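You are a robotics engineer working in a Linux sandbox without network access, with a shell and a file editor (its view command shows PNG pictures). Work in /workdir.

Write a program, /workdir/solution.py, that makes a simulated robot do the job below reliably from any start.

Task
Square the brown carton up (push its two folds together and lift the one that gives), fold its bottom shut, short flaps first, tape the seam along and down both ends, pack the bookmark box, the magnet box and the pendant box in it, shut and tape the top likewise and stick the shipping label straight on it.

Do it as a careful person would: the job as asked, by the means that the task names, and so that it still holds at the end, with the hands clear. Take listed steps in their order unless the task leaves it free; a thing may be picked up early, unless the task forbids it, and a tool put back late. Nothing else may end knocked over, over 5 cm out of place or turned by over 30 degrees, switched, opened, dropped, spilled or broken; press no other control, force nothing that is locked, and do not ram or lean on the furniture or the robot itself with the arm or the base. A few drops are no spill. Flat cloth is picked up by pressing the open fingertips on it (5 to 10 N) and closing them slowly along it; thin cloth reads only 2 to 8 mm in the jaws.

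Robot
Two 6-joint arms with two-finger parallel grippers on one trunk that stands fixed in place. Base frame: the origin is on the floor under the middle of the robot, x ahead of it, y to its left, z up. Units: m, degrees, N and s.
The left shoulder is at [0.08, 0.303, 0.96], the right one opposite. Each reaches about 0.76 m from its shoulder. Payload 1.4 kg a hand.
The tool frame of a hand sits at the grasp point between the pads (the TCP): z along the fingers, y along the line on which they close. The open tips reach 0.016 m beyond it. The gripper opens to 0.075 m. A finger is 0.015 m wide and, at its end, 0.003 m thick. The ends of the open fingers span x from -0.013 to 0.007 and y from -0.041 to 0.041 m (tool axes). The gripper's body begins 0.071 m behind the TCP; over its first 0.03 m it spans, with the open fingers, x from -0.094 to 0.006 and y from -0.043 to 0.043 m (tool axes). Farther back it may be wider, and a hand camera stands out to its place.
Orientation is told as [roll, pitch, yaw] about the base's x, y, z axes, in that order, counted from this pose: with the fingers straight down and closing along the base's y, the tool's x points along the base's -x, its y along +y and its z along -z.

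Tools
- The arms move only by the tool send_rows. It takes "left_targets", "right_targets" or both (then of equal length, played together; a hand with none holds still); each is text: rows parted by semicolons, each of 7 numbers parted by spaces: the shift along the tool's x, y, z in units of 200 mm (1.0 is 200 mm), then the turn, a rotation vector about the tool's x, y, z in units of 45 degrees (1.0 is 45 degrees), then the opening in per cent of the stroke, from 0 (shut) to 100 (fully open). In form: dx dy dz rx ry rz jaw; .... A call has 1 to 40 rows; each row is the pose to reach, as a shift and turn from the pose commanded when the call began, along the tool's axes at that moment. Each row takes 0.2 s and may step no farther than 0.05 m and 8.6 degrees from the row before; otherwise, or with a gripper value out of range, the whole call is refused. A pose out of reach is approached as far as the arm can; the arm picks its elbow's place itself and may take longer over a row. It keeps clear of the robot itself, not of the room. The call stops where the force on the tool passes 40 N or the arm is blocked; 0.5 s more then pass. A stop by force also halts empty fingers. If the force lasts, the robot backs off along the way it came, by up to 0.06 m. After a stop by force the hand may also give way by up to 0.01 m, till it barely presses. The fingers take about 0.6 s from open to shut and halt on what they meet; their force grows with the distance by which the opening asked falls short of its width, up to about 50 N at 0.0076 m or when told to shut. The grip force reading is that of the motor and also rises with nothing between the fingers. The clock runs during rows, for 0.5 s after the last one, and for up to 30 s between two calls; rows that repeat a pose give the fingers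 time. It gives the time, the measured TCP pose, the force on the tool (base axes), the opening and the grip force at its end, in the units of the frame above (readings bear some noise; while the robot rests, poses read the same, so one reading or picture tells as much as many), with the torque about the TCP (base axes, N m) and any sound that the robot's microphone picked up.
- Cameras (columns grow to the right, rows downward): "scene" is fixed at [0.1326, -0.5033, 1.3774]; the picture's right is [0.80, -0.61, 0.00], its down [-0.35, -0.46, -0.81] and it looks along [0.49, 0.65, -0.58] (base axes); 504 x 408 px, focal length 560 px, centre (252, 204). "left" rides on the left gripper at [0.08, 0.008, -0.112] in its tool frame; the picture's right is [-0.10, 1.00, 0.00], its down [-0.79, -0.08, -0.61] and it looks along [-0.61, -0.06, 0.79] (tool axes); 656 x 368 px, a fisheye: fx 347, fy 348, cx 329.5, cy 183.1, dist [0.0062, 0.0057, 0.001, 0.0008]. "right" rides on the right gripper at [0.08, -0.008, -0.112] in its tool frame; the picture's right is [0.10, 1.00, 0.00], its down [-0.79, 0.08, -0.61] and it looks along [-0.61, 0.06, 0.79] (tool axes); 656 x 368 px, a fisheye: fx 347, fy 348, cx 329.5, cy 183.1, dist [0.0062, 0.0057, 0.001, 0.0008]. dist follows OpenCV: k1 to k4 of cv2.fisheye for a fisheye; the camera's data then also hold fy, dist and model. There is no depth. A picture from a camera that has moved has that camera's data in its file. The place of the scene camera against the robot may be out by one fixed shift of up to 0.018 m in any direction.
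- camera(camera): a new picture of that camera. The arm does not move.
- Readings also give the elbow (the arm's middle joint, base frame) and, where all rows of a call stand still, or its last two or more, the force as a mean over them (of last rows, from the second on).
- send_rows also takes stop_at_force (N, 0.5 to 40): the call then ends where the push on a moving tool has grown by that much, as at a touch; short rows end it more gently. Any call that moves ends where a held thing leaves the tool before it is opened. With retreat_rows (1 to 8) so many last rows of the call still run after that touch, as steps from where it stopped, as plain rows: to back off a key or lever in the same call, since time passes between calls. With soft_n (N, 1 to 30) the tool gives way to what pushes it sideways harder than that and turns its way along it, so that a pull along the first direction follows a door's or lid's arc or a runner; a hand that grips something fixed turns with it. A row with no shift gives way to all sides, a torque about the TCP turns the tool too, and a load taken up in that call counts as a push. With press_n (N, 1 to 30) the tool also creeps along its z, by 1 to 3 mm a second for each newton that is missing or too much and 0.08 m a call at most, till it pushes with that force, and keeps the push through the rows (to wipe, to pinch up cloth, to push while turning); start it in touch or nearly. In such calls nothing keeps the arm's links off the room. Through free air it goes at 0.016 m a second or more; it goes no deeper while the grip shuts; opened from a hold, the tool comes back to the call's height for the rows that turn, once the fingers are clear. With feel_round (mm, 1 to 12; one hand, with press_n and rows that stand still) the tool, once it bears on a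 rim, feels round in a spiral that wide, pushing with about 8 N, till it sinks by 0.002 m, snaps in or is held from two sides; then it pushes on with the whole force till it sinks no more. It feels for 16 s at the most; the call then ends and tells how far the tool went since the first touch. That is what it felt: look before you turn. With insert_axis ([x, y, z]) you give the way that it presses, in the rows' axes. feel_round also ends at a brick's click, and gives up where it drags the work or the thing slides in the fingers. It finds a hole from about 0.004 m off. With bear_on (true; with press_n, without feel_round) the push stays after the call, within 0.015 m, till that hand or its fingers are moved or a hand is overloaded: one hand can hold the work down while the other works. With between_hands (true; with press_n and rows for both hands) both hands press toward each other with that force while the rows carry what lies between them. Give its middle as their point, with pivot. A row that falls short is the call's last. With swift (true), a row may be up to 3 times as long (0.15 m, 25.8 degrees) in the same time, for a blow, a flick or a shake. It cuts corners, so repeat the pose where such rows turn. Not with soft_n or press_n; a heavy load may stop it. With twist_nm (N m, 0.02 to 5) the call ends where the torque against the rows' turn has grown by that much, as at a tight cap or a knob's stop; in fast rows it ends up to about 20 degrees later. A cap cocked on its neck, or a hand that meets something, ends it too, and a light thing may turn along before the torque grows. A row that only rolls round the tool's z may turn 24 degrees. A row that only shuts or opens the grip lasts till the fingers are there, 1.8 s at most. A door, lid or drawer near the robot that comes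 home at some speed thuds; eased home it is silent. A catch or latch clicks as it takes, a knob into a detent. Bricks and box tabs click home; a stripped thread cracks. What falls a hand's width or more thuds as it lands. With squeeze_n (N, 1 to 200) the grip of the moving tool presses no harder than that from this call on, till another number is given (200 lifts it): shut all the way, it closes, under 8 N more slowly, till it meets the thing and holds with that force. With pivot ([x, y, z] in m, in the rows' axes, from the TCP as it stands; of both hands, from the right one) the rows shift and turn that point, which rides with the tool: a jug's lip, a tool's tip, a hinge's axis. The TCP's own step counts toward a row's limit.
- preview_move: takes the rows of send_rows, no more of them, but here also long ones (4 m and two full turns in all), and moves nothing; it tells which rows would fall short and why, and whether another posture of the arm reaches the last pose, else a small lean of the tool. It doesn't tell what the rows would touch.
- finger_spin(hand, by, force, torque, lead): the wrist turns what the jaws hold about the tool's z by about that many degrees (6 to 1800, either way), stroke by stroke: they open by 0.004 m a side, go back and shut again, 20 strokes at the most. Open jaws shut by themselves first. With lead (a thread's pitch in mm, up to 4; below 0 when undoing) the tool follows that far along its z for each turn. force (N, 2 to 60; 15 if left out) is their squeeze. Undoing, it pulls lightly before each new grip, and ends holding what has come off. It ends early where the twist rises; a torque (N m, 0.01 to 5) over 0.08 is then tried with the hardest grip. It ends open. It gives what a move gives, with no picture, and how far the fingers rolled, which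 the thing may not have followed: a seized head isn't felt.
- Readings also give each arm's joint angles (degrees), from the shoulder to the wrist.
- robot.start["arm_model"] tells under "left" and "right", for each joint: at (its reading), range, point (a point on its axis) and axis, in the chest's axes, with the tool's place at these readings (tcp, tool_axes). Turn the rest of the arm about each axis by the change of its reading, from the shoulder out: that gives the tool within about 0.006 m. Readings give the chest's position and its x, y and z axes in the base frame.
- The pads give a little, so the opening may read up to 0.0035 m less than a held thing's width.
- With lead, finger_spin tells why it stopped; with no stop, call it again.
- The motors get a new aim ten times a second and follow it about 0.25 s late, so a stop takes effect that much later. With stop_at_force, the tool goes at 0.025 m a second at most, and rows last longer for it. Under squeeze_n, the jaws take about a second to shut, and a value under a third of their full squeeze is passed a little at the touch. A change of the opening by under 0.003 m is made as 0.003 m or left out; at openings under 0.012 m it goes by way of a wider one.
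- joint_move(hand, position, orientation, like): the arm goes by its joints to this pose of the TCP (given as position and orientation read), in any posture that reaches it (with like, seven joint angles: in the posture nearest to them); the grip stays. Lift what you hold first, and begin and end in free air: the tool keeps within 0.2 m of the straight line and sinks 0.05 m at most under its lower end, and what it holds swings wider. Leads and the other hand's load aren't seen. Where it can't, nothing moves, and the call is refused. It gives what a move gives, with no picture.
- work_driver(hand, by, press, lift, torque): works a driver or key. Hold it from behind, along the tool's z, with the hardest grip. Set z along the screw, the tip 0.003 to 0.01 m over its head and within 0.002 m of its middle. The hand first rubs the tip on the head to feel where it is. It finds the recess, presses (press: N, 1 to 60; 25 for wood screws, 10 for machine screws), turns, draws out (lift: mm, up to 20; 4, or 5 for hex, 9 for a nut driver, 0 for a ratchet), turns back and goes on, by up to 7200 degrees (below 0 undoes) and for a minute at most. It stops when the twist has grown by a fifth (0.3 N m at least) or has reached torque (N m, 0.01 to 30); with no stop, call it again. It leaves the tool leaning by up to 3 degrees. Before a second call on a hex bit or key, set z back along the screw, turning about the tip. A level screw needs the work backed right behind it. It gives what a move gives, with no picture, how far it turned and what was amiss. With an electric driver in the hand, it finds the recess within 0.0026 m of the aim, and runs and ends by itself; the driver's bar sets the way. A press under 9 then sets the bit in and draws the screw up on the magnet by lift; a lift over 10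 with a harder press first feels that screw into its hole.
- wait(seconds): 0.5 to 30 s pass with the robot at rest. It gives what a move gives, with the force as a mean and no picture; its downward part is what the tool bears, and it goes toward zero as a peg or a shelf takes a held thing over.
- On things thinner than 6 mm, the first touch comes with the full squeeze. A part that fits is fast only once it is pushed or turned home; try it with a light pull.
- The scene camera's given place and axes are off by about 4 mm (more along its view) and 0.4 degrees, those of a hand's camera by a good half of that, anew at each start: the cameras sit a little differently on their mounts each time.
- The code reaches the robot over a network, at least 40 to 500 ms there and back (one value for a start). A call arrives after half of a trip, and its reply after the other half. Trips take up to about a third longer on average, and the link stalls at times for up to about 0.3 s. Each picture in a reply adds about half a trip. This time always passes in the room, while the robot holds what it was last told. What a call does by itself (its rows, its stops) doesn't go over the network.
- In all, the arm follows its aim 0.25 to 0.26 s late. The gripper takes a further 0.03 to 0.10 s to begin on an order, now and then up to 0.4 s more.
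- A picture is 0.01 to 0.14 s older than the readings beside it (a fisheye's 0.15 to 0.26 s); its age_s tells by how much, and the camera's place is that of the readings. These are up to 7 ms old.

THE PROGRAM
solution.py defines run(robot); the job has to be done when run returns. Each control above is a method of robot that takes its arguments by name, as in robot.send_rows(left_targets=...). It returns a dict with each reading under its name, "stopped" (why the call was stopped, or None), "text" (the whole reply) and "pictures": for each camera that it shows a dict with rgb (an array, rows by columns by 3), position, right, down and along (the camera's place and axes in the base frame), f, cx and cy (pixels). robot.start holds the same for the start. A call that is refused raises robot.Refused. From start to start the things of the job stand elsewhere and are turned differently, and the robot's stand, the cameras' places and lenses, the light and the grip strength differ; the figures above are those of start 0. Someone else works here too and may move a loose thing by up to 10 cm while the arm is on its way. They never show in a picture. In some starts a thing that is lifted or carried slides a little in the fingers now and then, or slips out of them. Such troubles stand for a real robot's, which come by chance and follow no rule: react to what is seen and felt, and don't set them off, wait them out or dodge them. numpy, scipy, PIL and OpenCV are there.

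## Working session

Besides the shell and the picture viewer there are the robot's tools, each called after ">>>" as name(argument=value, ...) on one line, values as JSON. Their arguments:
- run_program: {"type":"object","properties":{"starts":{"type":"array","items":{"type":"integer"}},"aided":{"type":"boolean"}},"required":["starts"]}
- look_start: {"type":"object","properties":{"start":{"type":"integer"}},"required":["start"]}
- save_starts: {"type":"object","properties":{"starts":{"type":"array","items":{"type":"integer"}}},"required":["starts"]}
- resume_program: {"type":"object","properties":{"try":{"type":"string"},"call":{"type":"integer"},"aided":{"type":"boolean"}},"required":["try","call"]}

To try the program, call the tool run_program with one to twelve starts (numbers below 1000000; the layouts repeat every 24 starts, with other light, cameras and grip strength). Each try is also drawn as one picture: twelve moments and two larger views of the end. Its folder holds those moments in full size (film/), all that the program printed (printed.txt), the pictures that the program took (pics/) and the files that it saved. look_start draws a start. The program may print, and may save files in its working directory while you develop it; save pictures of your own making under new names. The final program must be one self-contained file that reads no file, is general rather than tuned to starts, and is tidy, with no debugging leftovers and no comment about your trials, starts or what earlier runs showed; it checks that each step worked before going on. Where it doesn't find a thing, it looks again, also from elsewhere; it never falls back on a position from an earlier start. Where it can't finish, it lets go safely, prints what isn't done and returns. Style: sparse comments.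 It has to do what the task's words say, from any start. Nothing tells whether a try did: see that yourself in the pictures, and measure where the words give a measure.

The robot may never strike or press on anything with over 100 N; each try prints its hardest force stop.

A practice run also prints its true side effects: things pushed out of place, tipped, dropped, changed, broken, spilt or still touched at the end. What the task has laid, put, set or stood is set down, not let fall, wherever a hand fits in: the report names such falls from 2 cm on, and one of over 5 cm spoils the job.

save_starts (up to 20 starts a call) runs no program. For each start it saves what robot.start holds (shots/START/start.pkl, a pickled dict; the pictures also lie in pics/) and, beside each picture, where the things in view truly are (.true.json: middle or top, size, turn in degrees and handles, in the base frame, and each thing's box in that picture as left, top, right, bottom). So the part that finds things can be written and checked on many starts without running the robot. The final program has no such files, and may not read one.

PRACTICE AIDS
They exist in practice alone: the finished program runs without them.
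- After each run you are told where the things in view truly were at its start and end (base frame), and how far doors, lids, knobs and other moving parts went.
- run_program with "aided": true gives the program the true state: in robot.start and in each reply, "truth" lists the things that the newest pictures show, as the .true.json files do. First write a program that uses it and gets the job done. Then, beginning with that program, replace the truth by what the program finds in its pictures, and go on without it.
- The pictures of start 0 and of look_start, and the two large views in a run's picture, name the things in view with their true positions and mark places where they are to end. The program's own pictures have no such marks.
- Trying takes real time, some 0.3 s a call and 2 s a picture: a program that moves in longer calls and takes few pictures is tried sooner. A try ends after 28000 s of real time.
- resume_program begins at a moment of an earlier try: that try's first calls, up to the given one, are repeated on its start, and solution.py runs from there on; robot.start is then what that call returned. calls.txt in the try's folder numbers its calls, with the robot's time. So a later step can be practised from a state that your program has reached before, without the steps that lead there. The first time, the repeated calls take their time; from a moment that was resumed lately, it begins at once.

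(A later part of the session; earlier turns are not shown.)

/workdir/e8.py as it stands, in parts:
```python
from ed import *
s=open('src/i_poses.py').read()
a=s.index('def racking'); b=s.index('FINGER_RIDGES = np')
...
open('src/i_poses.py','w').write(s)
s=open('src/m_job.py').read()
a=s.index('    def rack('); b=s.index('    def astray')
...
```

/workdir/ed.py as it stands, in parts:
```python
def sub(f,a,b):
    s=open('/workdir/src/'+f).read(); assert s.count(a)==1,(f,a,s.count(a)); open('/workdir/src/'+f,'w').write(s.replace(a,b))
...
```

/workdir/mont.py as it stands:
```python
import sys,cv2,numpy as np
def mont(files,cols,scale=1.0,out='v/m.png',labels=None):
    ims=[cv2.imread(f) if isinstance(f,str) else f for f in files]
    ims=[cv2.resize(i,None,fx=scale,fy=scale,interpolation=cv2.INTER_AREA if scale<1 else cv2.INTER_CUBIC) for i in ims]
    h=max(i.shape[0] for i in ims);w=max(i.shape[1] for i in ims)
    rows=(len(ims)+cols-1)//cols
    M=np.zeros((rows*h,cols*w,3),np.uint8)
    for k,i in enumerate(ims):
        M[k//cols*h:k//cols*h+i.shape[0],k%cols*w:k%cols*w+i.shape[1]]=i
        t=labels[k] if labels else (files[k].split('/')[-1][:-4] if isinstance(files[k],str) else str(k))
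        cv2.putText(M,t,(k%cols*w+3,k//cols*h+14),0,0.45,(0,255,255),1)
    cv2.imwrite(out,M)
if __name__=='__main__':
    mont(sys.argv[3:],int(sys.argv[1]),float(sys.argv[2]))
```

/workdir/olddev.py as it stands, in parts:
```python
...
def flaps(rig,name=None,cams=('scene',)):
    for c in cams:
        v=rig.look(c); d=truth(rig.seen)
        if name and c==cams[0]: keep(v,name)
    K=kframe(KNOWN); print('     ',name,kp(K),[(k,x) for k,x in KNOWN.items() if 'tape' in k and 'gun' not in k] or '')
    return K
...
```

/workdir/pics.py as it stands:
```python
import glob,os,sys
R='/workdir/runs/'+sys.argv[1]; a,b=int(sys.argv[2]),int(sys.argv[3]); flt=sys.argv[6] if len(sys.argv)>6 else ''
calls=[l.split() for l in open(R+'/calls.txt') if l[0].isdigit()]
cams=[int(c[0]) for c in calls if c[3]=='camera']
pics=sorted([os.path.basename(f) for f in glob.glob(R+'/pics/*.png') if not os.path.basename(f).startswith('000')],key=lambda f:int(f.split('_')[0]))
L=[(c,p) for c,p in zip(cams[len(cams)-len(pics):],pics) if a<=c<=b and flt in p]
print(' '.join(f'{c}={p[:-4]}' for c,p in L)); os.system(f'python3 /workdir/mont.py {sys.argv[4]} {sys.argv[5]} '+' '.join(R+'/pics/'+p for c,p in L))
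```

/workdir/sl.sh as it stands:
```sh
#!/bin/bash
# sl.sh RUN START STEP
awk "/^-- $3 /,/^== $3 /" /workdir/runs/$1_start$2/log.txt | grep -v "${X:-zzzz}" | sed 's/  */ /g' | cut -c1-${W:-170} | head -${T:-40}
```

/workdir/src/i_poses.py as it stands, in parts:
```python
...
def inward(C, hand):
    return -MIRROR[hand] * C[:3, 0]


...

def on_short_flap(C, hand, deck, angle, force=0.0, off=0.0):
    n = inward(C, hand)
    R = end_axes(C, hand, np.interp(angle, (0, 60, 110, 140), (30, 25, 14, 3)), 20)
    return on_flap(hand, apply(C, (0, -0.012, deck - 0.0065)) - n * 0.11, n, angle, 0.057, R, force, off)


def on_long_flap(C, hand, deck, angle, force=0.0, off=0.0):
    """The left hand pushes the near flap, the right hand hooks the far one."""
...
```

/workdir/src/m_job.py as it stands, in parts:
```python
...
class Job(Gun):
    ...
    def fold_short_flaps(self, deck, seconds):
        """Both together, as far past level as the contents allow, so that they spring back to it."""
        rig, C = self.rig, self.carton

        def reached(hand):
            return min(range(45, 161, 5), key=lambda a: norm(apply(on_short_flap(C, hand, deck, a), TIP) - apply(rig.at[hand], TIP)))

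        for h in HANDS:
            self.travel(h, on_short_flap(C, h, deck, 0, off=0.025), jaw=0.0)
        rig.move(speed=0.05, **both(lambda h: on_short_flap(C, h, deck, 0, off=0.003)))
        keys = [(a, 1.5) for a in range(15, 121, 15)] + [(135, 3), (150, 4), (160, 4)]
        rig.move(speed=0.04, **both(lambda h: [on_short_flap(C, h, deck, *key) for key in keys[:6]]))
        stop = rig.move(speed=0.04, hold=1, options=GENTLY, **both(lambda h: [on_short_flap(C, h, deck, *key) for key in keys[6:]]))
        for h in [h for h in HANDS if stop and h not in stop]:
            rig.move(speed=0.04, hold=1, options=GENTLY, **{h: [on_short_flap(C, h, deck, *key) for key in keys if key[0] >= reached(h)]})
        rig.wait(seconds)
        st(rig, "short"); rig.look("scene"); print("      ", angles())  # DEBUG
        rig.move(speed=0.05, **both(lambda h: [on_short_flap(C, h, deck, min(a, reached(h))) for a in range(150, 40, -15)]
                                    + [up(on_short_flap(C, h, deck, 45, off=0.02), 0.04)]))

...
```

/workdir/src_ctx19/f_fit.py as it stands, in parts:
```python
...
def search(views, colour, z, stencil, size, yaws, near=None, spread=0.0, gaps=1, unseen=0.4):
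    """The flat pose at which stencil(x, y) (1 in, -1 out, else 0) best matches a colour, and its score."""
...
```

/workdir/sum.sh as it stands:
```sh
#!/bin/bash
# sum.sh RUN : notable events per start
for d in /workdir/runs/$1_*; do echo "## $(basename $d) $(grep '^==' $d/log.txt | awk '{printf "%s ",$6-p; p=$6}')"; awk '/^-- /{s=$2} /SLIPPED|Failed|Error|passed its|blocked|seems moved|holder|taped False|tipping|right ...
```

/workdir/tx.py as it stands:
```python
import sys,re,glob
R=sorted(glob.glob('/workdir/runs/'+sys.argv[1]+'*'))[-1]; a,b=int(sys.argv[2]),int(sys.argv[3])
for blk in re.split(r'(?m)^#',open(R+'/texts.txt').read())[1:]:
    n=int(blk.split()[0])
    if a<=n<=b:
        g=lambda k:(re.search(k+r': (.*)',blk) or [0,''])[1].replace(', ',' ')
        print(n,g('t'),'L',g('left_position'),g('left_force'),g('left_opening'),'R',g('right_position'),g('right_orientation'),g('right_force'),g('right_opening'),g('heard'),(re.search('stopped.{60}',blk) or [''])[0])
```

```bash
cd /workdir; T=6 ./sum.sh 107; for s in 1024 1031; do echo "#### $s"; X="travel off" W=150 T=200 ./sl.sh 107 $s 4 | sed 's/kt=[-0-9]* //;s/ft=[-0-9]* //;s/lt=[-0-9]* //;s/ rt=[-0-9]*//' | head -44; done
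```

```text
## 107_start1008 64 26 55 21 116 56 45 34 32 54 123 60 17 30 2 
 4: holder None [-0.001 0.044]
 10: holder left [-0.001 -0.007]
 11: taped False kb=90 kt=90 fb=90 ft=90 lb=90 lt=90 lW=90 rb=90 rt=90
## 107_start1009 64 37 51 21 160 55 45 35 32 19 103 74 16 30 2 
 4: holder None [0.006 0.048]
 4: holder right [0.005 0.054]
 10: holder left [ 0. -0.006]
 11: taped False kb=90 kt=90 fb=90 ft=90 lb=90 lt=90 lW=90 rb=90 rt=90
## 107_start1013 64 59 53 21 110 55 45 33 33 35 110 121 16 30 2 
 4: holder right [0.005 0.046]
 10: holder None [0.006 0.042]
 11: taped False kb=90 kt=53 fb=90 ft=53 lb=90 lt=88 lW=90 rb=90 rt=88
 11: taped False kb=90 kt=90 fb=90 ft=90 lb=90 lt=90 lW=90 rb=90 rt=90
## 107_start1017 59 40 54 21 110 55 45 37 32 178 61 56 16 30 2 
 4: holder right [0.008 0.052]
 9: !#463 {'right hand out of reach, approached as far as the arm can': 'row 1 (row 1: the arm is stretched; short by 0.0 m and 5.
 9: Failed the pendant box cannot be taken None [ 0.622 -0.545 0.859]
 9: Failed the pendant box cannot be taken None [ 0.499 -0.42 0.894]
## 107_start102 64 37 53 21 172 135 45 36 32 19 87 61 16 31 2 
 4: holder None [0.005 0.046]
 4: holder right [0.008 0.055]
 5: taped False kb=90 fb=90 lb=90 lW=89 rb=90
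 5: !#454 {'left hand out of reach, approached as far as the arm can': 'row 19 (row 19: the arm would meet the other arm; short by
 5: travel off left out of reach [ 0.142 21.42 ] [0.019 0.005 0.141]
 10: holder None [ 0.004 -0.001]
## 107_start1024 64 54 53 21 
 4: holder None [0.01 0.052]
 4: holder right [0.019 0.034]
 4: holder right [-0.066 0.13 ]
 4: Failed the carton stands out of reach None [0.292 0.017 1.037]
 4: Failed no free way for the right hand None [ 0.367 -0.278 1.035]
 4: Failed the carton is not to be seen None [ 0.364 -0.278 1.032]
## 107_start1025 64 58 55 21 115 105 45 44 32 35 56 57 17 30 2 
 4: holder None [-0.007 0.041]
 5: !#325 {'heard': 'thud', 'stopped in row 15 (right hand)': 'the held thing left the tool; the commanded pose is now the measure
 5: SLIPPED the right hand has lost its load gun [ 0.465 -0.504 1.152]
## 107_start1026 64 39 56 21 111 57 45 33 45 19 115 56 16 30 2 
 4: holder None [0.006 0.045]
 10: holder right [0.005 0.043]
## 107_start1029 64 55 52 21 112 58 45 33 19 19 90 71 16 30 2 
 4: holder None [0.003 0.044]
 10: holder left [ 0.001 -0.006]
## 107_start1031 64 26 53 21 
 4: holder None [0.008 0.047]
 4: holder right [0.006 0.058]
 4: Failed the carton stands out of reach None [ 0.48 -0.235 1.092]
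 4: !#310 {'right hand out of reach, approached as far as the arm can': 'row 20 (row 20: the arm would meet the other arm; short b
 4: travel off right out of reach [ 0.212 74.857] [ 0.177 0.117 -0. ]
 4: !#312 {'right hand out of reach, approached as far as the arm can': 'row 17 (row 17: joint 4, 6 at its end (1 is at the should
#### 1024
-- 4 shutting its bottom 04:52:00
 !#197 {'stopped in row 10 (left hand)': "the force on the tool changed by as much as was asked; the commanded pose now lies on the row's line, as far
 !#199 {'stopped in row 4 (right hand)': "the force on the tool changed by as much as was asked; the commanded pose now lies on the row's line, as far
[#201 414s] short | l p=[ 0.406 -0.069 0.893] e=[0. 0. 0.] F=[ 0.2 -1.9 1.4] o=0.0 | r p=[ 0.41 -0.201 0.887] e=[ 0. 0. -0.] F=[-1.4 0.4 6.4] o=0.0
 lb=128 lW=89 rb=136
 goal 12 F [3. 3.] [12. 11.] kb=10 fb=10 lb=76 lW=90 rb=80
 goal 23 F [2.1 2.3] [14. 14.] kb=11 fb=13 lb=76 lW=90 rb=80
 goal 26 F [4. 4.2] [16. 14.] kb=11 fb=14 lb=77 lW=90 rb=80
 goal 26 F [6.4 7. ] [17. 16.] kb=12 fb=14 lb=77 lW=90 rb=80
 goal 28 F [8.4 9.2] [19. 17.] kb=13 fb=15 lb=78 lW=90 rb=80
 goal 29 F [10.4 11. ] [20. 18.] kb=14 fb=16 lb=79 lW=90 rb=80
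 goal 30 F [11. 11.] [22. 20.] kb=16 fb=17 lb=80 lW=90 rb=81
 goal 32 F [11. 11.] [24. 22.] kb=19 fb=19 lb=81 lW=90 rb=81
 goal 31 F [11. 11.] [26. 25.] kb=21 fb=21 lb=82 lW=90 rb=82
 goal 34 F [11. 11.] [27. 29.] kb=25 fb=24 lb=83 lW=90 rb=83
 goal 36 F [11. 11.] [33. 35.] kb=29 fb=28 lb=84 lW=90 rb=84
 goal 42 F [10.9 10.5] [63. 74.] kb=30 fb=12 lb=83 lW=88 rb=87
 fit left [11.5 46.1 -9.4 0. -0.8] 0.77
 fit left [11.6 46.1 -9.4 0. -0.8] 0.77
 fit right [-5.9 3.5 -1.2 0. -0.9] 0.99
 fit left [ 3.7 6.2 -2.3 0. -1.2] 0.79
 fit right [-6.6 -5.1 1.6 0. -0.9] 0.99
 holder None [0.01 0.052]
 fit left [ 1.7 4. -0.8 0. -1.1] 0.77
 fit right [-5.1 -6.3 1.7 0. -0.8] 0.99
 pitches [[20, 20, 20, 20, 20], [20, 20, 20, 20, 20]]
[#252 488s] squeezed | l p=[ 0.5 -0.018 0.915] e=[ 1. 11. -7.] F=[1.5 3.7 0.9] o=0.0 | r p=[ 0.456 -0.262 0.915] e=[ -1. -12. -5.] F=[-2. -3.7 -1.1] o
 fit left [11.4 12.7 -7.5 0. -0.6] 0.42
 fit left [ 6.6 -5.4 2.9 0. -1.5] 0.94
 fit right [-7.4 3.6 -2.3 0. 0.1] 1.01
 goal 12 F [3. 3.] [19. 20.] kb=30 fb=12 lb=83 lW=89 rb=87
 goal 31 F [2. 2.] [28. 28.] kb=33 fb=20 lb=84 lW=89 rb=86
 goal 37 F [2. 2.] [35. 36.] kb=43 fb=23 lb=85 lW=89 rb=87
 goal 44 F [2. 2.] [39. 44.] kb=51 fb=26 lb=86 lW=89 rb=88
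 goal 48 F [2.3 2. ] [44. 47.] kb=55 fb=27 lb=86 lW=89 rb=88
 goal 53 F [2.5 2. ] [48. 52.] kb=60 fb=29 lb=87 lW=89 rb=88
 goal 57 F [2.9 2. ] [51. 57.] kb=65 fb=30 lb=87 lW=88 rb=89
 goal 63 F [3.5 2. ] [72. 71.] kb=33 fb=13 lb=83 lW=89 rb=87
 goal 83 F [2. 2.] [80. 78.] kb=28 fb=27 lb=84 lW=90 rb=84
 goal 90 F [2.1 2.5] [84. 82.] kb=28 fb=29 lb=84 lW=90 rb=84
 goal 93 F [3.2 4. ] [85. 86.] kb=28 fb=30 lb=84 lW=90 rb=84
 fit left [ 11.2 55.9 -21.6 0. -2.8] 0.93
 fit left [ 11.3 55.8 -21.6 -0. -2.8] 0.93
 fit right [ 11.6 -17.4 0.3 0. -1.9] 1.03
#### 1031
-- 4 shutting its bottom 04:50:55
 !#169 {'stopped in row 10 (right hand)': "the force on the tool changed by as much as was asked; the commanded pose now lies on the row's line, as fa
 !#171 {'stopped in row 5 (left hand)': "the force on the tool changed by as much as was asked; the commanded pose now lies on the row's line, as far 
[#173 308s] short | l p=[ 0.4 -0.06 0.885] e=[0. 0. 0.] F=[-2.2 3.1 1.2] o=0.0 | r p=[ 0.408 -0.201 0.887] e=[ 0. 0. -0.] F=[-0.4 1.9 0.3] o=0.0
 lb=137 lW=89 rb=135
 goal 12 F [3. 3.] [13. 12.] kb=9 fb=9 lb=81 lW=89 rb=80
 goal 24 F [2. 2.] [20. 18.] kb=14 fb=16 lb=81 lW=90 rb=80
 goal 30 F [2.4 2.8] [23. 20.] kb=16 fb=17 lb=81 lW=90 rb=80
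 goal 32 F [3.9 4.9] [24. 22.] kb=17 fb=18 lb=81 lW=90 rb=80
 goal 31 F [5.6 7. ] [24. 24.] kb=18 fb=18 lb=81 lW=90 rb=81
 goal 33 F [6.9 8.3] [26. 26.] kb=19 fb=19 lb=81 lW=90 rb=81
 goal 35 F [8.2 9.6] [27. 28.] kb=21 fb=21 lb=82 lW=90 rb=82
 goal 36 F [ 9.7 10.9] [32. 31.] kb=23 fb=22 lb=82 lW=90 rb=82
 goal 40 F [10.1 11. ] [35. 34.] kb=26 fb=25 lb=83 lW=90 rb=83
 goal 43 F [10.8 11. ] [39. 36.] kb=28 fb=27 lb=84 lW=90 rb=84
 goal 45 F [11. 11.] [62. 70.] kb=28 fb=13 lb=84 lW=88 rb=87
 fit left [ 9.3 48.5 -13.1 0. -0.1] 0.77
 fit left [ 9.3 48.5 -13.1 0. -0.1] 0.77
 fit right [-5. -0.1 -2.8 0. -0.8] 0.90
 fit left [ 5.3 -3.3 0.6 0. -0.4] 0.83
 fit right [-7.1 3.8 -2. -0. -0.8] 0.99
 holder None [0.008 0.047]
 fit left [ 4.4 -2.3 0.9 0. -0.1] 0.81
 fit right [-7.8 4.4 -1.8 0. -0.7] 0.99
 pitches [[20, 20, 20, 20, 20], [20, 20, 20, 20, 20]]
[#222 363s] squeezed | l p=[ 0.492 -0.015 0.916] e=[ 0. 12. -5.] F=[-3.2 4.4 -0.9] o=0.0 | r p=[ 0.443 -0.254 0.915] e=[-1. -7. -4.] F=[ 1.5 -3.5 -0.6
 fit left [ 2.7 0.8 -0.9 0. -0.3] 0.73
 fit right [-7.9 0.5 0.2 0. 0.1] 1.03
 goal 12 F [3. 3.] [21. 20.] kb=28 fb=13 lb=84 lW=88 rb=87
 goal 32 F [2. 2.] [31. 35.] kb=37 fb=20 lb=84 lW=89 rb=87
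 goal 40 F [2. 2.] [35. 39.] kb=41 fb=24 lb=85 lW=89 rb=87
 goal 44 F [2.4 2. ] [38. 42.] kb=44 fb=26 lb=86 lW=89 rb=87
 goal 47 F [3.1 2. ] [42. 44.] kb=48 fb=28 lb=86 lW=89 rb=88
 goal 51 F [3.6 2.1] [45. 48.] kb=52 fb=30 lb=86 lW=89 rb=88
 goal 54 F [4.4 2.3] [49. 51.] kb=56 fb=30 lb=87 lW=89 rb=88
 goal 58 F [4.9 2.4] [64. 63.] kb=28 fb=13 lb=83 lW=89 rb=86
 goal 75 F [2.1 2. ] [73. 78.] kb=28 fb=16 lb=83 lW=89 rb=86
 goal 85 F [2. 2.] [78. 82.] kb=25 fb=22 lb=83 lW=90 rb=84
 goal 90 F [3. 2.2] [83. 85.] kb=25 fb=25 lb=83 lW=90 rb=83
 goal 93 F [4.2 3. ] [85. 87.] kb=25 fb=26 lb=84 lW=90 rb=84
 fit left [ 8.5 55.9 -18.4 0. 0.1] 0.79
 fit left [ 8.6 55.9 -18.4 0. -0. ] 0.79
 fit right [-7.3 1.5 -0.8 0. -1.9] 0.99
 fit left [ 5.1 -1.5 0.4 0. -0.2] 0.77
```

```bash
cd /workdir; cat > lf.py <<'E'
# lf.py RUN STEP [starts]: compact long-flap logs
import sys,glob,re
for d in sorted(glob.glob(f'/workdir/runs/{sys.argv[1]}_*')):
    s=d.split('start')[1]
    if len(sys.argv)>3 and s not in sys.argv[3:]: continue
    step=None; out=''
    for l in open(d+'/log.txt'):
        if l.startswith('-- '): step=l.split()[1]
        if step!=sys.argv[2]: continue
        k='b' if step in '45' else 't'
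        if 'goal' in l:
            F=re.search(r'F \[(.*?)\]',l)[1].split(); g=lambda n:(re.search(n+k+r'=(-?\d+)',l) or '??')[1]
            out+=f" {'/'.join('%.0f'%float(f) for f in F)}:{g('f')},{g('k')}"
        elif 'holder' in l: out+=' => '+' '.join(l.split()[1:])+'\n     '
        elif '] short' in l: out+=' S'
        elif '] held' in l: out+=' H'
    print(s,out.rstrip())
E
python3 lf.py 107 4 1008 1009 1013 1017 1025 102
```

```text
1008  S 3/3:11,10 2/2:12,9 4/5:13,10 6/8:13,10 8/10:14,11 11/11:14,11 11/11:15,12 11/11:16,13 11/11:17,14 11/11:19,15 11/11:20,17 11/11:21,21 11/11:24,24 11/11:28,28 11/11:14,28 => None [-0.001 0.044]
      3/3:14,28 2/2:22,37 2/2:26,40 2/2:30,44 3/2:33,48 3/2:36,50 4/2:39,54 5/2:43,56 5/2:51,61 6/3:60,68 6/3:69,76 7/2:74,81 8/2:82,84 8/2:90,90
1009  S 3/3:9,10 2/2:15,15 3/3:16,16 5/6:17,16 6/8:18,18 8/10:19,19 9/11:21,21 10/11:23,23 11/11:26,27 11/11:37,52 10/10:15,29 => None [0.006 0.048]
      3/3:15,29 2/2:21,29 2/2:23,31 3/4:26,45 2/2:28,50 2/2:31,53 3/3:33,59 4/3:17,30 2/2:27,28 2/2:29,28 2/4:29,28 => right [0.005 0.054]
      H 3:27,90 2:32,90 2:36,90 3:40,90 3:45,90 4:52,90 4:61,90 5:66,90 6:72,90 7:81,90
1013  S 3/3:8,9 2/2:14,13 3/3:15,14 5/6:16,15 7/8:16,16 9/10:17,17 10/11:18,18 11/11:20,20 11/11:22,22 11/11:24,24 11/11:27,27 11/11:39,60 8/7:18,29 => right [0.005 0.046]
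      H 3:30,90 2:34,90 3:37,90 4:41,90 4:45,90 5:48,90 6:54,90 7:62,90 7:69,90 8:74,90 9:83,90
1017  S 3/3:10,10 2/2:16,14 3/3:17,14 5/6:18,16 7/8:19,17 9/10:19,19 10/11:21,21 11/11:22,23 11/11:25,25 11/11:27,27 11/11:35,64 8/6:15,29 => right [0.008 0.052]
      H 3:26,90 3:30,90 4:34,90 5:36,90 6:41,90 6:45,90 6:50,90 7:58,90 8:67,90 8:74,90 9:79,90 9:90,90
102  S 3/3:9,9 2/2:14,12 3/3:15,12 4/6:15,13 7/8:16,14 9/10:16,16 10/11:18,17 11/11:19,18 11/11:20,20 11/11:22,22 11/11:25,26 11/11:28,29 11/11:13,30 => None [0.005 0.046]
      3/3:13,30 2/2:18,30 2/2:22,32 3/3:26,44 2/2:29,48 3/2:31,51 3/2:32,53 4/2:34,55 5/3:15,30 3/2:22,29 2/2:28,28 3/4:30,28 4/5:30,28 => right [0.008 0.055]
      H 3:32,90 3:35,90 3:37,90 5:40,90 5:45,90 5:50,90 6:58,90 6:65,90 6:70,90 7:76,90 7:84,90
1025  S 3/3:9,8 2/2:13,11 3/4:14,11 5/6:15,11 7/9:15,12 9/11:16,12 11/11:17,13 11/11:18,14 11/11:19,15 11/11:20,17 11/11:21,20 11/11:23,23 10/11:26,26 11/11:29,29 11/11:18,31 => None [-0.007 0.041]
      3/3:16,30 2/2:20,33 2/2:24,34 2/3:29,45 2/2:33,47 3/2:37,51 3/2:40,53 4/3:45,61 5/3:53,65 6/4:60,74 6/3:65,81 7/3:70,85 7/2:76,90
```

```bash
cd /workdir && for s in 1024 1031; do echo "#### $s"; X="travel off" W=170 T=200 ./sl.sh 107 $s 4 | sed 's/kt=[-0-9]* //;s/ft=[-0-9]* //;s/lt=[-0-9]* //;s/ rt=[-0-9]*//' | tail -n +45 | head -26; done; python3 lf.py 107 10 1008 1009 1013 1026 1029 102 1025 | cut -c1-250
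```

```text
#### 1024
 fit left [14. -8.8 0.7 0. -1.5] 0.98
 fit right [-9.4 0.8 -0.7 0. -2.3] 1.01
 holder right [0.019 0.034]
 fit left [ 6. -0.3 0.2 0. -1.9] 0.97
 fit right [-8.9 2.5 -0.6 0. -2.4] 1.01
 pitches [[20, 20, 20, 20, 20], [20, 20, 20, 20, 20]]
[#310 584s] squeezed | l p=[ 0.496 -0.036 0.912] e=[ 3. 10. -8.] F=[3.5 3.4 1.7] o=0.0 | r p=[ 0.421 -0.271 0.915] e=[ -2. -11. -5.] F=[-1.1 -4.7 0.8] o=0.0
 fit left [ 5.1 -2. 0.1 0. -2. ] 1.01
 fit right [-7.9 2. -0.3 0. -2.1] 1.01
[#326 616s] held | l p=[ 0.359 -0.12 0.981] e=[ 0. 3. -2.] F=[-3.1 1.2 -0.2] o=0.0 | r p=[ 0.433 -0.163 0.928] e=[ 5. 4. 10.] F=[ 0.3 -2.5 11.3] o=0.0
 carton true-in-frame [-28. 49. 139.] yaw 10.4 z-axis [0.95 0.19 0.25] kb=30 fb=10 lb=83 lW=89 rb=90 | b -9 14 1.1 | m -9 11 1.6 | p -1 17 1.7 | gun 6 14 1.7
 goal 32 F [3.] [36.] kb=30 fb=10 lb=83 lW=89 rb=90
 goal 45 F [2.] [39.] kb=28 fb=13 lb=83 lW=90 rb=92
 goal 48 F [3.] [42.] kb=26 fb=15 lb=83 lW=90 rb=93
 goal 51 F [3.9] [46.] kb=26 fb=16 lb=83 lW=90 rb=92
 goal 55 F [4.6] [47.] kb=24 fb=17 lb=83 lW=90 rb=93
 goal 56 F [6.2] [48.] kb=24 fb=17 lb=83 lW=90 rb=93
 goal 57 F [7.8] [49.] kb=23 fb=18 lb=83 lW=90 rb=93
 goal 58 F [9.4] [51.] kb=22 fb=19 lb=83 lW=90 rb=94
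 goal 63 F [10.6] [55.] kb=21 fb=20 lb=83 lW=90 rb=94
 goal 67 F [11.] [56.] kb=20 fb=21 lb=83 lW=90 rb=94
 goal 68 F [11.] [57.] kb=20 fb=21 lb=83 lW=90 rb=94
 goal 69 F [11.] [57.] kb=20 fb=21 lb=83 lW=90 rb=94
 goal 69 F [11.] [57.] kb=20 fb=21 lb=83 lW=90 rb=94
 goal 69 F [11.] [57.] kb=20 fb=21 lb=83 lW=90 rb=94
 goal 69 F [11.] [57.] kb=20 fb=21 lb=83 lW=90 rb=94
#### 1031
 fit right [-8.9 3.3 -1. 0. -2.5] 0.98
 holder right [0.006 0.058]
 fit left [ 5.2 -2. 0.4 0. -0.1] 0.76
 fit right [-9.6 3.5 -1.1 0. -2.4] 1.01
 pitches [[20, 20, 20, 20, 20], [20, 20, 20, 20, 20]]
[#283 440s] squeezed | l p=[ 0.53 -0.024 0.917] e=[10. 5. -3.] F=[2.6 3.1 1.2] o=0.0 | r p=[ 0.447 -0.252 0.914] e=[ -3. -10. -6.] F=[-1.5 -4. 0.4] o=0.0
 fit left [ 9.9 14.7 -9.3 0. -0.4] 0.42
 fit left [-16.7 29.5 75.9 0. 0.1] 0.51
 fit left [ 2.9 13.3 13.2 0. -0.2] 0.79
 fit right [-82. -45.5 -21.5 0. -0.2] 0.29
 fit right [-82. -45.5 -21.5 0. -0.2] 0.29
 fit right [-49.8 -48.2 -15.3 0. -0. ] 0.30
 fit right [-34.7 -30.6 89.9 0. -1.4] 1.00
 Failed the carton stands out of reach None [ 0.48 -0.235 1.092]
 fit left [-23.4 -3.9 46.2 0. -0. ] 0.98
 fit right [ 5.4 3.1 -0.9 0. -0. ] 0.92
OUT OF REACH right [ 58. -80. 156. 33. 117. 66.]
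OUT OF REACH right [ 33. 2. 25. 76. 91. -91.]
OUT OF REACH right [ 31. 7. 19. 79. 90. -100.]
OUT OF REACH right [ 30. 9. 16. 78. 89. -108.]
OUT OF REACH right [ 29. 9. 20. 78. 88. -113.]
OUT OF REACH right [ 30. 12. 19. 83. 89. -115.]
OUT OF REACH right [ 31. 16. 18. 88. 89. -117.]
OUT OF REACH right [ 32. 20. 17. 93. 90. -120.]
OUT OF REACH right [ 32. 23. 16. 98. 90. -122.]
OUT OF REACH right [ 33. 26. 16. 102. 91. -124.]
1008  S 3/3:2,12 3/3:3,17 4/5:3,18 6/7:3,19 8/10:4,19 11/11:4,20 11/11:4,21 11/11:4,21 11/11:5,22 11/11:5,22 11/11:6,22 11/11:7,23 11/11:8,24 11/11:9,24 11/11:11,26 11/11:13,27 11/11:17,29 11/11:26,32 11/8:28,39 9/6:31,47 8/5:35,52 8/6:39,55 7/6:46,6
      H 3:44,90 2:57,90 2:68,90 2:80,90 2:88,90
1009  S 3/3:3,10 2/3:5,17 3/4:6,20 4/6:7,21 6/8:7,22 8/11:8,22 10/11:9,23 11/11:11,24 11/11:13,24 11/11:16,25 11/11:20,27 11/11:26,30 11/9:29,36 10/6:32,46 8/6:34,51 7/6:37,54 6/7:41,56 6/7:48,61 5/8:62,67 => left [ 0. -0.006]
      H 3:36,90 2:45,90 2:53,90 2:59,90 3:65,90 4:73,90 5:82,90 5:89,90
1013  S 3/3:9,5 2/2:16,9 3/4:22,13 4/4:23,14 6/6:24,15 7/7:26,17 8/8:29,20 9/9:32,25 9/10:64,31 6/4:30,19 => None [0.006 0.042]
      3/3:30,13 2/2:32,20 2/2:40,24 2/2:45,28 3/2:47,30 4/2:48,34 4/3:52,37 5/3:54,41 6/3:61,50 6/3:65,60 6/4:75,63 7/4:81,70 8/4:87,78
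102  S 3/3:9,9 2/2:12,14 3/4:15,18 4/5:16,19 5/6:17,20 6/8:19,21 7/9:22,23 8/10:26,25 8/10:29,29 9/10:59,36 7/5:60,46 => None [ 0.004 -0.001]
      3/3:30,21 2/2:31,27 2/2:39,35 2/2:45,41 2/2:49,46 2/2:54,52 3/3:61,60 3/4:72,64 3/4:78,69 4/4:84,74
1025  S 3/3:10,7 2/2:15,13 3/3:22,17 4/4:26,20 5/4:28,22 5/4:28,25 6/5:29,27 7/6:33,29 7/7:39,37 6/7:46,43 5/6:59,51 5/5:72,62 4/4:82,69 4/4:90,77
1026  S 3/3:7,5 3/3:13,10 4/4:15,12 6/6:16,13 8/8:16,14 10/11:17,15 11/11:18,16 11/11:19,18 11/11:20,20 11/11:22,21 11/11:25,24 10/11:29,27 10/11:63,38 6/4:28,23 => right [0.005 0.043]
      H 3:90,27 2:90,31 3:90,34 3:90,38 4:90,41 5:90,46 5:90,54 6:90,62 6:90,69 6:90,77
1029  S 3/3:5,9 2/3:7,15 3/4:8,18 4/6:9,20 6/8:10,21 7/10:12,22 9/11:14,23 10/11:16,24 11/11:20,27 11/11:28,31 11/9:42,43 8/5:46,52 7/4:52,63 7/4:61,69 6/4:72,75 6/4:84,85 => left [ 0.001 -0.006]
      H 3:43,90 2:55,90 2:67,90 2:79,90 2:88,90
```

```bash
cd /workdir && python3 - <<'E'
from ed import *
sub('i_poses.py',"""def on_short_flap(C, hand, deck, angle, force=0.0, off=0.0):
    n = inward(C, hand)
""","""def on_short_flap(C, hand, deck, angle, force=0.0, off=0.0):
    \"\"\"Past level the fingers move toward the crease, so that the camera stays above the long flaps.\"\"\"
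    n, radius = inward(C, hand), np.interp(angle, (105, 135, 160), (0.057, 0.044, 0.036))
""")
sub('i_poses.py',"n, angle, 0.057, R, force, off)\n\n\ndef on_long","n, angle, radius, R, force, off)\n\n\ndef on_long")
sub('m_job.py',"[(135, 3), (150, 4), (160, 4)]","[(135, 3), (145, 4), (155, 4)]")
E
grep -n "^GENTLY" src/*.py; sed -n 241,290p src/g_things.py; ./go.sh 107 3 4 1031
```

```text
src/k_boxes.py:3:GENTLY = {"stop_at_force": 14}
    def placed(self, T, x):
        """The frame after a shift (mm), a turn and a shear (degrees), and a lift (mm)."""
        shear = np.eye(4)
        shear[0, self.across], shear[self.across, self.across] = sin(x[3] * self.limp), cos(x[3] * self.limp)
        return slid(T, x[[0, 1, 2, 4]]) @ shear


TUBE = Form(FLAP_END, 2 * HALF_W, 1, (-0.05, 0.05), limp=True)
TALL = Form(HALF_W, 2 * FLAP_END, 2, (0.076, 0.177), limp=True)
UPTURNED, LYING = Form(HALF_W, 0.179, 2, (0.076, 0.177)), Form(0.0895, 2 * HALF_W, 1, (-0.013, 0.09))
OPEN, SHUT = Form(HALF_W, 0.179, 2, (0, 0.103)), Form(HALF_W, 0.106, 2, (0, 0.106))
AJAR = {UPTURNED: Form(HALF_W, 0.179, 2, (0.076, 0.17), 0.046), SHUT: Form(HALF_W, 0.106, 2, (0, 0.097), 0.046)}


TAILS = {UPTURNED: ((0, 0.169), (0, 0.141), EY), LYING: ((0.08, HALF_W), (0.052, HALF_W), EZ),
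         OPEN: ((0, 0.01), (0, 0.038), EY), SHUT: ((0, 0.096), (0, 0.068), EY)}


def tail_line(form, hand):
    """Where the tape's tail lies on the hand's end wall: its two ends and the way across it."""
    a, b, across = TAILS[form]
    return (MIRROR[hand] * HALF_L, *a), (MIRROR[hand] * HALF_L, *b), across


def seam_line(deck):
    return (-0.1, 0, deck), (0.1, 0, deck), EY


def find_carton(view, form, near, yaws=(0,)):
    """The opened carton's pose, its shear in degrees and the share of its outline that fits."""
    field = view.field("brown", 5)
    cover = coverage(view, field, 4)
    moves = np.vstack([np.diag([8, 8, 3, 3, 0])[:4], (-4, 0, 0, 3, 0)])

    def overlap(x):
        return cover(apply(form.placed(near, x), form.hull)) - 0.5 * abs(x[3]) if -15 <= x[3] <= 88 else -1e9

    def settle_on_edges(first):
        x = first
        for reach in (14, 8, 4, 3):
            marks, scale = trace(view, field, form.edges, form.placed(near, x), reach), max(1.0, reach / 4)
            x = least_squares(lambda x: np.r_[scale * np.arctan(misfit(view, marks, form.placed(near, x)) / scale),
                                              (x - first) / (10, 10, 4, 3, 1.2)], x, max_nfev=25).x
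        return (np.abs(misfit(view, marks, form.placed(near, x))) < 2.5).sum() / max(marks[3], 50), x

    starts = [vec(0, 0, yaw, 0, 0) for yaw in yaws] + [vec(a, 0, 0, shear, 0) for a in (-80, 0) for shear in (35, 70) if form is TUBE]
    share, x = settle_on_edges(highest(climb(overlap, x, moves) for x in starts)[1])
    print(f"      fit {view.name} {x.round(1)} {share:.2f}")  # DEBUG
    return slid(near, (x[0], x[1], x[2] - x[3] / 2 * (form is TALL))), x[3], share

107_start1031 call 164
```

>>> resume_program(try="107_start1031", call=164, aided=true)

```text
start 1031: the program ran to its end; ended at 354 s after 50 calls; force stops 0; side effects: none; picture: runs/108_start1031/film.png
truly, at the start (base frame, m): brown carton middle [0.471, -0.139, 0.742], turned -85.0 degrees; bookmark box middle [0.508, 0.138, 0.751], turned 102.0 degrees; brown carton inside top [0.426, -0.142, 0.818], turned -85.0 degrees; magnet box middle [0.399, 0.131, 0.755], turned -82.0 degrees; pendant box middle [0.64, -0.086, 0.757], turned 145.0 degrees; shipping label middle [0.681, 0.124, 0.815], turned -113.0 degrees; brown carton left bottom flap middle [0.383, -0.111, 0.748], turned to 0.0 degrees (shut 90.0, open 0.0); brown carton front bottom flap middle [0.382, -0.146, 0.742], turned to 0.0 degrees (shut 90.0, open 0.0); brown carton back bottom flap middle [0.395, -0.296, 0.751], turned to 0.0 degrees (shut 90.0, open 0.0); brown carton left wall middle [0.468, -0.104, 0.748], turned to 2.0 degrees (shut 90.0, open 0.0); brown carton right bottom flap middle [0.402, -0.33, 0.744], turned to -0.0 degrees (shut 90.0, open 0.0); brown carton back wall middle [0.484, -0.288, 0.751], turned to 178.0 degrees (shut 90.0, open 0.0); brown carton right wall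 middle [0.487, -0.323, 0.744], turned to 2.0 degrees (shut 90.0, open 0.0); brown carton left top flap middle [0.553, -0.096, 0.748], turned to 0.0 degrees (shut 90.0, open 0.0); brown carton front top flap middle [0.559, -0.131, 0.742], turned to 0.0 degrees (shut 90.0, open 0.0); brown carton back top flap middle [0.572, -0.28, 0.751], turned to 0.0 degrees (shut 90.0, open 0.0)
truly, at the end (base frame, m): brown carton middle [0.354, -0.126, 0.866], turned -93.0 degrees; bookmark box middle [0.508, 0.138, 0.751], turned 102.0 degrees; magnet box middle [0.399, 0.131, 0.755], turned -82.0 degrees; pendant box middle [0.64, -0.086, 0.757], turned 145.0 degrees; shipping label middle [0.681, 0.124, 0.815], turned -113.0 degrees; brown carton front bottom flap middle [0.382, -0.127, 0.943], turned to 47.2 degrees (shut 90.0, open 0.0); brown carton right bottom flap middle [0.428, -0.207, 0.914], turned to 88.7 degrees (shut 90.0, open 0.0); brown carton left bottom flap middle [0.432, -0.059, 0.914], turned to 88.6 degrees (shut 90.0, open 0.0); brown carton right wall middle [0.425, -0.245, 0.866], turned to 87.5 degrees (shut 90.0, open 0.0); brown carton left wall middle [0.436, -0.021, 0.866], turned to 87.5 degrees (shut 90.0, open 0.0); brown carton back bottom flap middle [0.477, -0.138, 0.942], turned to 50.2 degrees (shut 90.0, open 0.0); brown carton front top flap middle [0.353, -0.126, 0.778], turned to -0.5 degrees (shut 90.0, open 0.0); brown carton back wall middle [0.507, -0.14, 0.866], turned to 92.5 degrees (shut 90.0, open 0.0); brown carton right top flap middle [0.425, -0.245, 0.782], turned to -0.0 degrees (shut 90.0, open 0.0); brown carton left top flap middle [0.436, -0.021, 0.782], turned to -0.0 degrees (shut 90.0, open 0.0); red tape gun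 middle [0.496, -0.56, 0.769], turned 39.0 degrees
truly, parts that move: brown carton left bottom flap turns from 90 (shut) to 0 (open) degrees: 0 at the start, 0 to 145.9 on the way, 88.6 at the end; brown carton front bottom flap turns from 90 (shut) to 0 (open) degrees: 0 at the start, 0 to 81.4 on the way, 47.2 at the end; brown carton back bottom flap turns from 90 (shut) to 0 (open) degrees: 0 at the start, 0 to 86 on the way, 50.2 at the end; brown carton left wall turns from 90 (shut) to 0 (open) degrees: 2 at the start, 2 to 135 on the way, 87.5 at the end; brown carton right bottom flap turns from 90 (shut) to 0 (open) degrees: -0 at the start, -0 to 143.2 on the way, 88.7 at the end; brown carton back wall turns from 90 (shut) to 0 (open) degrees: 178 at the start, 45 to 178 on the way, 92.5 at the end; brown carton right wall turns from 90 (shut) to 0 (open) degrees: 2 at the start, 2 to 135 on the way, 87.5 at the end; brown carton left top flap turns from 90 (shut) to 0 (open) degrees: 0 at the start, 0 to 0 on the way, -0 at the end
```

```bash
cd /workdir && X="travel off\|goal" W=170 T=200 ./sl.sh 108 1031 4 | head -12; python3 lf.py 108 4; python3 pics.py 107_start1024 316 328 3 0.8; cp v/m.png v/m1.png
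```

```text
-- 4 shutting its bottom 05:21:22
[#170 303s] short | l p=[ 0.397 -0.043 0.893] e=[ 4. -16. 1.] F=[ 2.7 -5.2 1.7] o=0.0 | r p=[ 0.408 -0.219 0.896] e=[ 3. 12. 3.] F=[0.4 4. 1.7] o=0.0
 lb=146 lW=89 rb=143
 fit left [ 2.6 -8.9 -7.2 0. 0.1] 0.79
 fit right [-2.4 2.4 1.7 0. -0.5] 0.85
 carton true-in-frame [ -0. 14. 126.] yaw 0.5 z-axis [ 1. -0.05 0. ] kb=50 fb=47 lb=89 lW=88 rb=89 | b -18 1 0.7 | m -17 1 0.8 | p -16 2 0.7 | gun -13 1 0.5
 cpu 2
== 4 done at call 214, 354 s
1031  S 3/3:8,9 2/2:15,14 3/3:20,19 4/4:21,23 5/4:24,26 6/4:28,26 6/4:32,27 7/5:37,30 7/6:42,33 7/7:46,39 7/6:52,44 7/6:63,56 6/6:68,72 6/5:73,80 7/4:81,86
317=353_left 320=357_right 327=364_scene
```

View /workdir/v/m1.png

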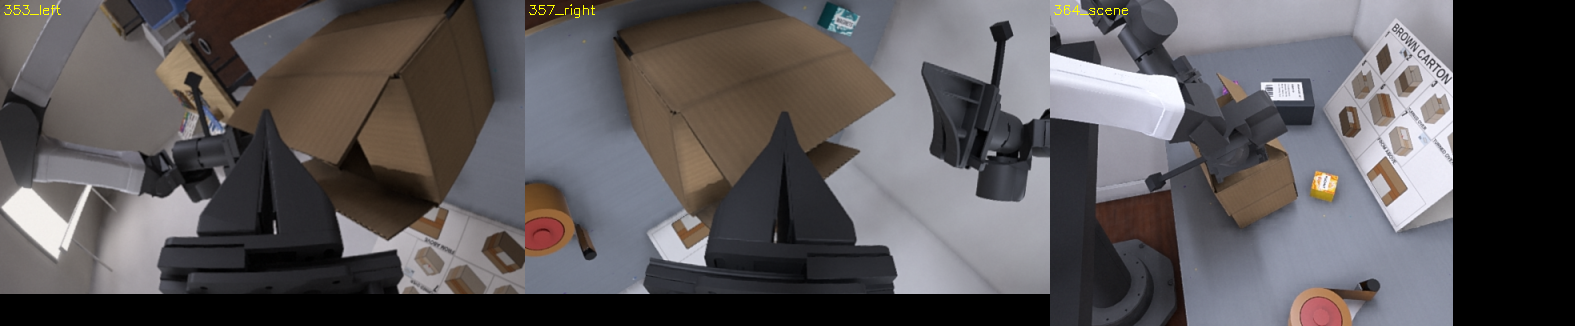

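```bash
cd /workdir && python3 tx.py 107_start1024 320 326 | cut -c1-200; grep -n "def angles" -A12 dev.py; grep -n "def kframe" -A16 dev.py | head -30
```

```text
321 604.5 L [0.3155 -0.0324 1.0289] [-2.2 0.8 -1.0] 0.0 R [0.536 -0.1473 1.01] [32.9 -38.2 0.7] [-3.7 0.1 -0.7] 0.0  
322 605.6 L [0.3156 -0.0324 1.0289] [-1.3 1.3 -0.5] 0.0 R [0.5406 -0.1524 1.0153] [34.4 -38.8 -1.3] [-2.2 0.7 -1.3] 0.0  
323 607.6 L [0.3031 -0.1384 1.0263] [-1.1 2.3 -1.0] 0.0 R [0.5407 -0.1525 1.0155] [34.3 -38.9 -1.3] [-0.6 0.6 -0.9] 0.0  
324 610.0 L [0.3178 -0.1363 0.9897] [-0.9 0.8 -0.1] 0.0 R [0.5294 -0.1565 0.98] [34.4 -32.5 -1.3] [1.4 0.3 0.9] 0.0  
325 611.9 L [0.3536 -0.1364 0.9917] [-2.2 2.1 -1.4] 0.0 R [0.4929 -0.1561 0.9839] [34.5 -29.2 -1.2] [2.6 0.1 -0.3] 0.0  
326 615.9 L [0.3536 -0.1363 0.9917] [-3.1 1.2 -0.2] 0.0 R [0.4338 -0.1729 0.9249] [31.5 -17.7 -1.2] [0.3 -2.5 11.3] 0.0  
24:def angles(d=None):
25-    d=KNOWN if d is None else d
26-    return ' '.join(f"{''.join(w[0] if w!='back' else 'k' for w in k.split()[:-1])}{'W' if k.endswith('wall') else ''}={v['now']:.0f}" for k, v in sorted(d.items()) if k=='left wall' or 'flap' in k and abs(v['now'])>2)
27-def kframe(d=None):
28-    d=KNOWN if d is None else d
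29-    l,r=vec(*d['left wall']['centre']),vec(*d['right wall']['centre'])
30-    u=unit(r-l); v=-unit(d['left wall']['axis']); v=unit(v-u*(u@v))
31-    return pose((l+r)/2,np.c_[u,v,np.cross(u,v)])
32-def err(T,t,per=360,dy=0):
33-    if T is None: return 'NONE'
34-    if t is None: return '(%.0f %.0f %.0f)'%(T[0,3]*1000,T[1,3]*1000,heading(T[:3,0]))
35-    return '%.0f %.0f %.1f'%(*(T[:2,3]-t['centre'][:2])*1000,wrap(heading(T[:3,0])-t['yaw']-dy,per))
36-def keep(v,name):
27:def kframe(d=None):
28-    d=KNOWN if d is None else d
29-    l,r=vec(*d['left wall']['centre']),vec(*d['right wall']['centre'])
30-    u=unit(r-l); v=-unit(d['left wall']['axis']); v=unit(v-u*(u@v))
31-    return pose((l+r)/2,np.c_[u,v,np.cross(u,v)])
32-def err(T,t,per=360,dy=0):
33-    if T is None: return 'NONE'
34-    if t is None: return '(%.0f %.0f %.0f)'%(T[0,3]*1000,T[1,3]*1000,heading(T[:3,0]))
35-    return '%.0f %.0f %.1f'%(*(T[:2,3]-t['centre'][:2])*1000,wrap(heading(T[:3,0])-t['yaw']-dy,per))
36-def keep(v,name):
37-    pickle.dump(v.__dict__,open(name+'.pkl','wb')); cv2.imwrite(name+'.png',v.rgb[...,::-1])
38-def load(f):
39-    v=View.__new__(View); v.__dict__=pickle.load(open(f,'rb')); return v
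40-def ortho(v,T,xr,yr,res=0.0005,grid=0.02):
41-    xs=np.arange(xr[0],xr[1],res);ys=np.arange(yr[1],yr[0],-res)
42-    P=np.stack([*np.meshgrid(xs,ys),np.zeros((len(ys),len(xs)))],-1)
43-    uv=v.project(apply(T,P)).astype(np.float32)
```

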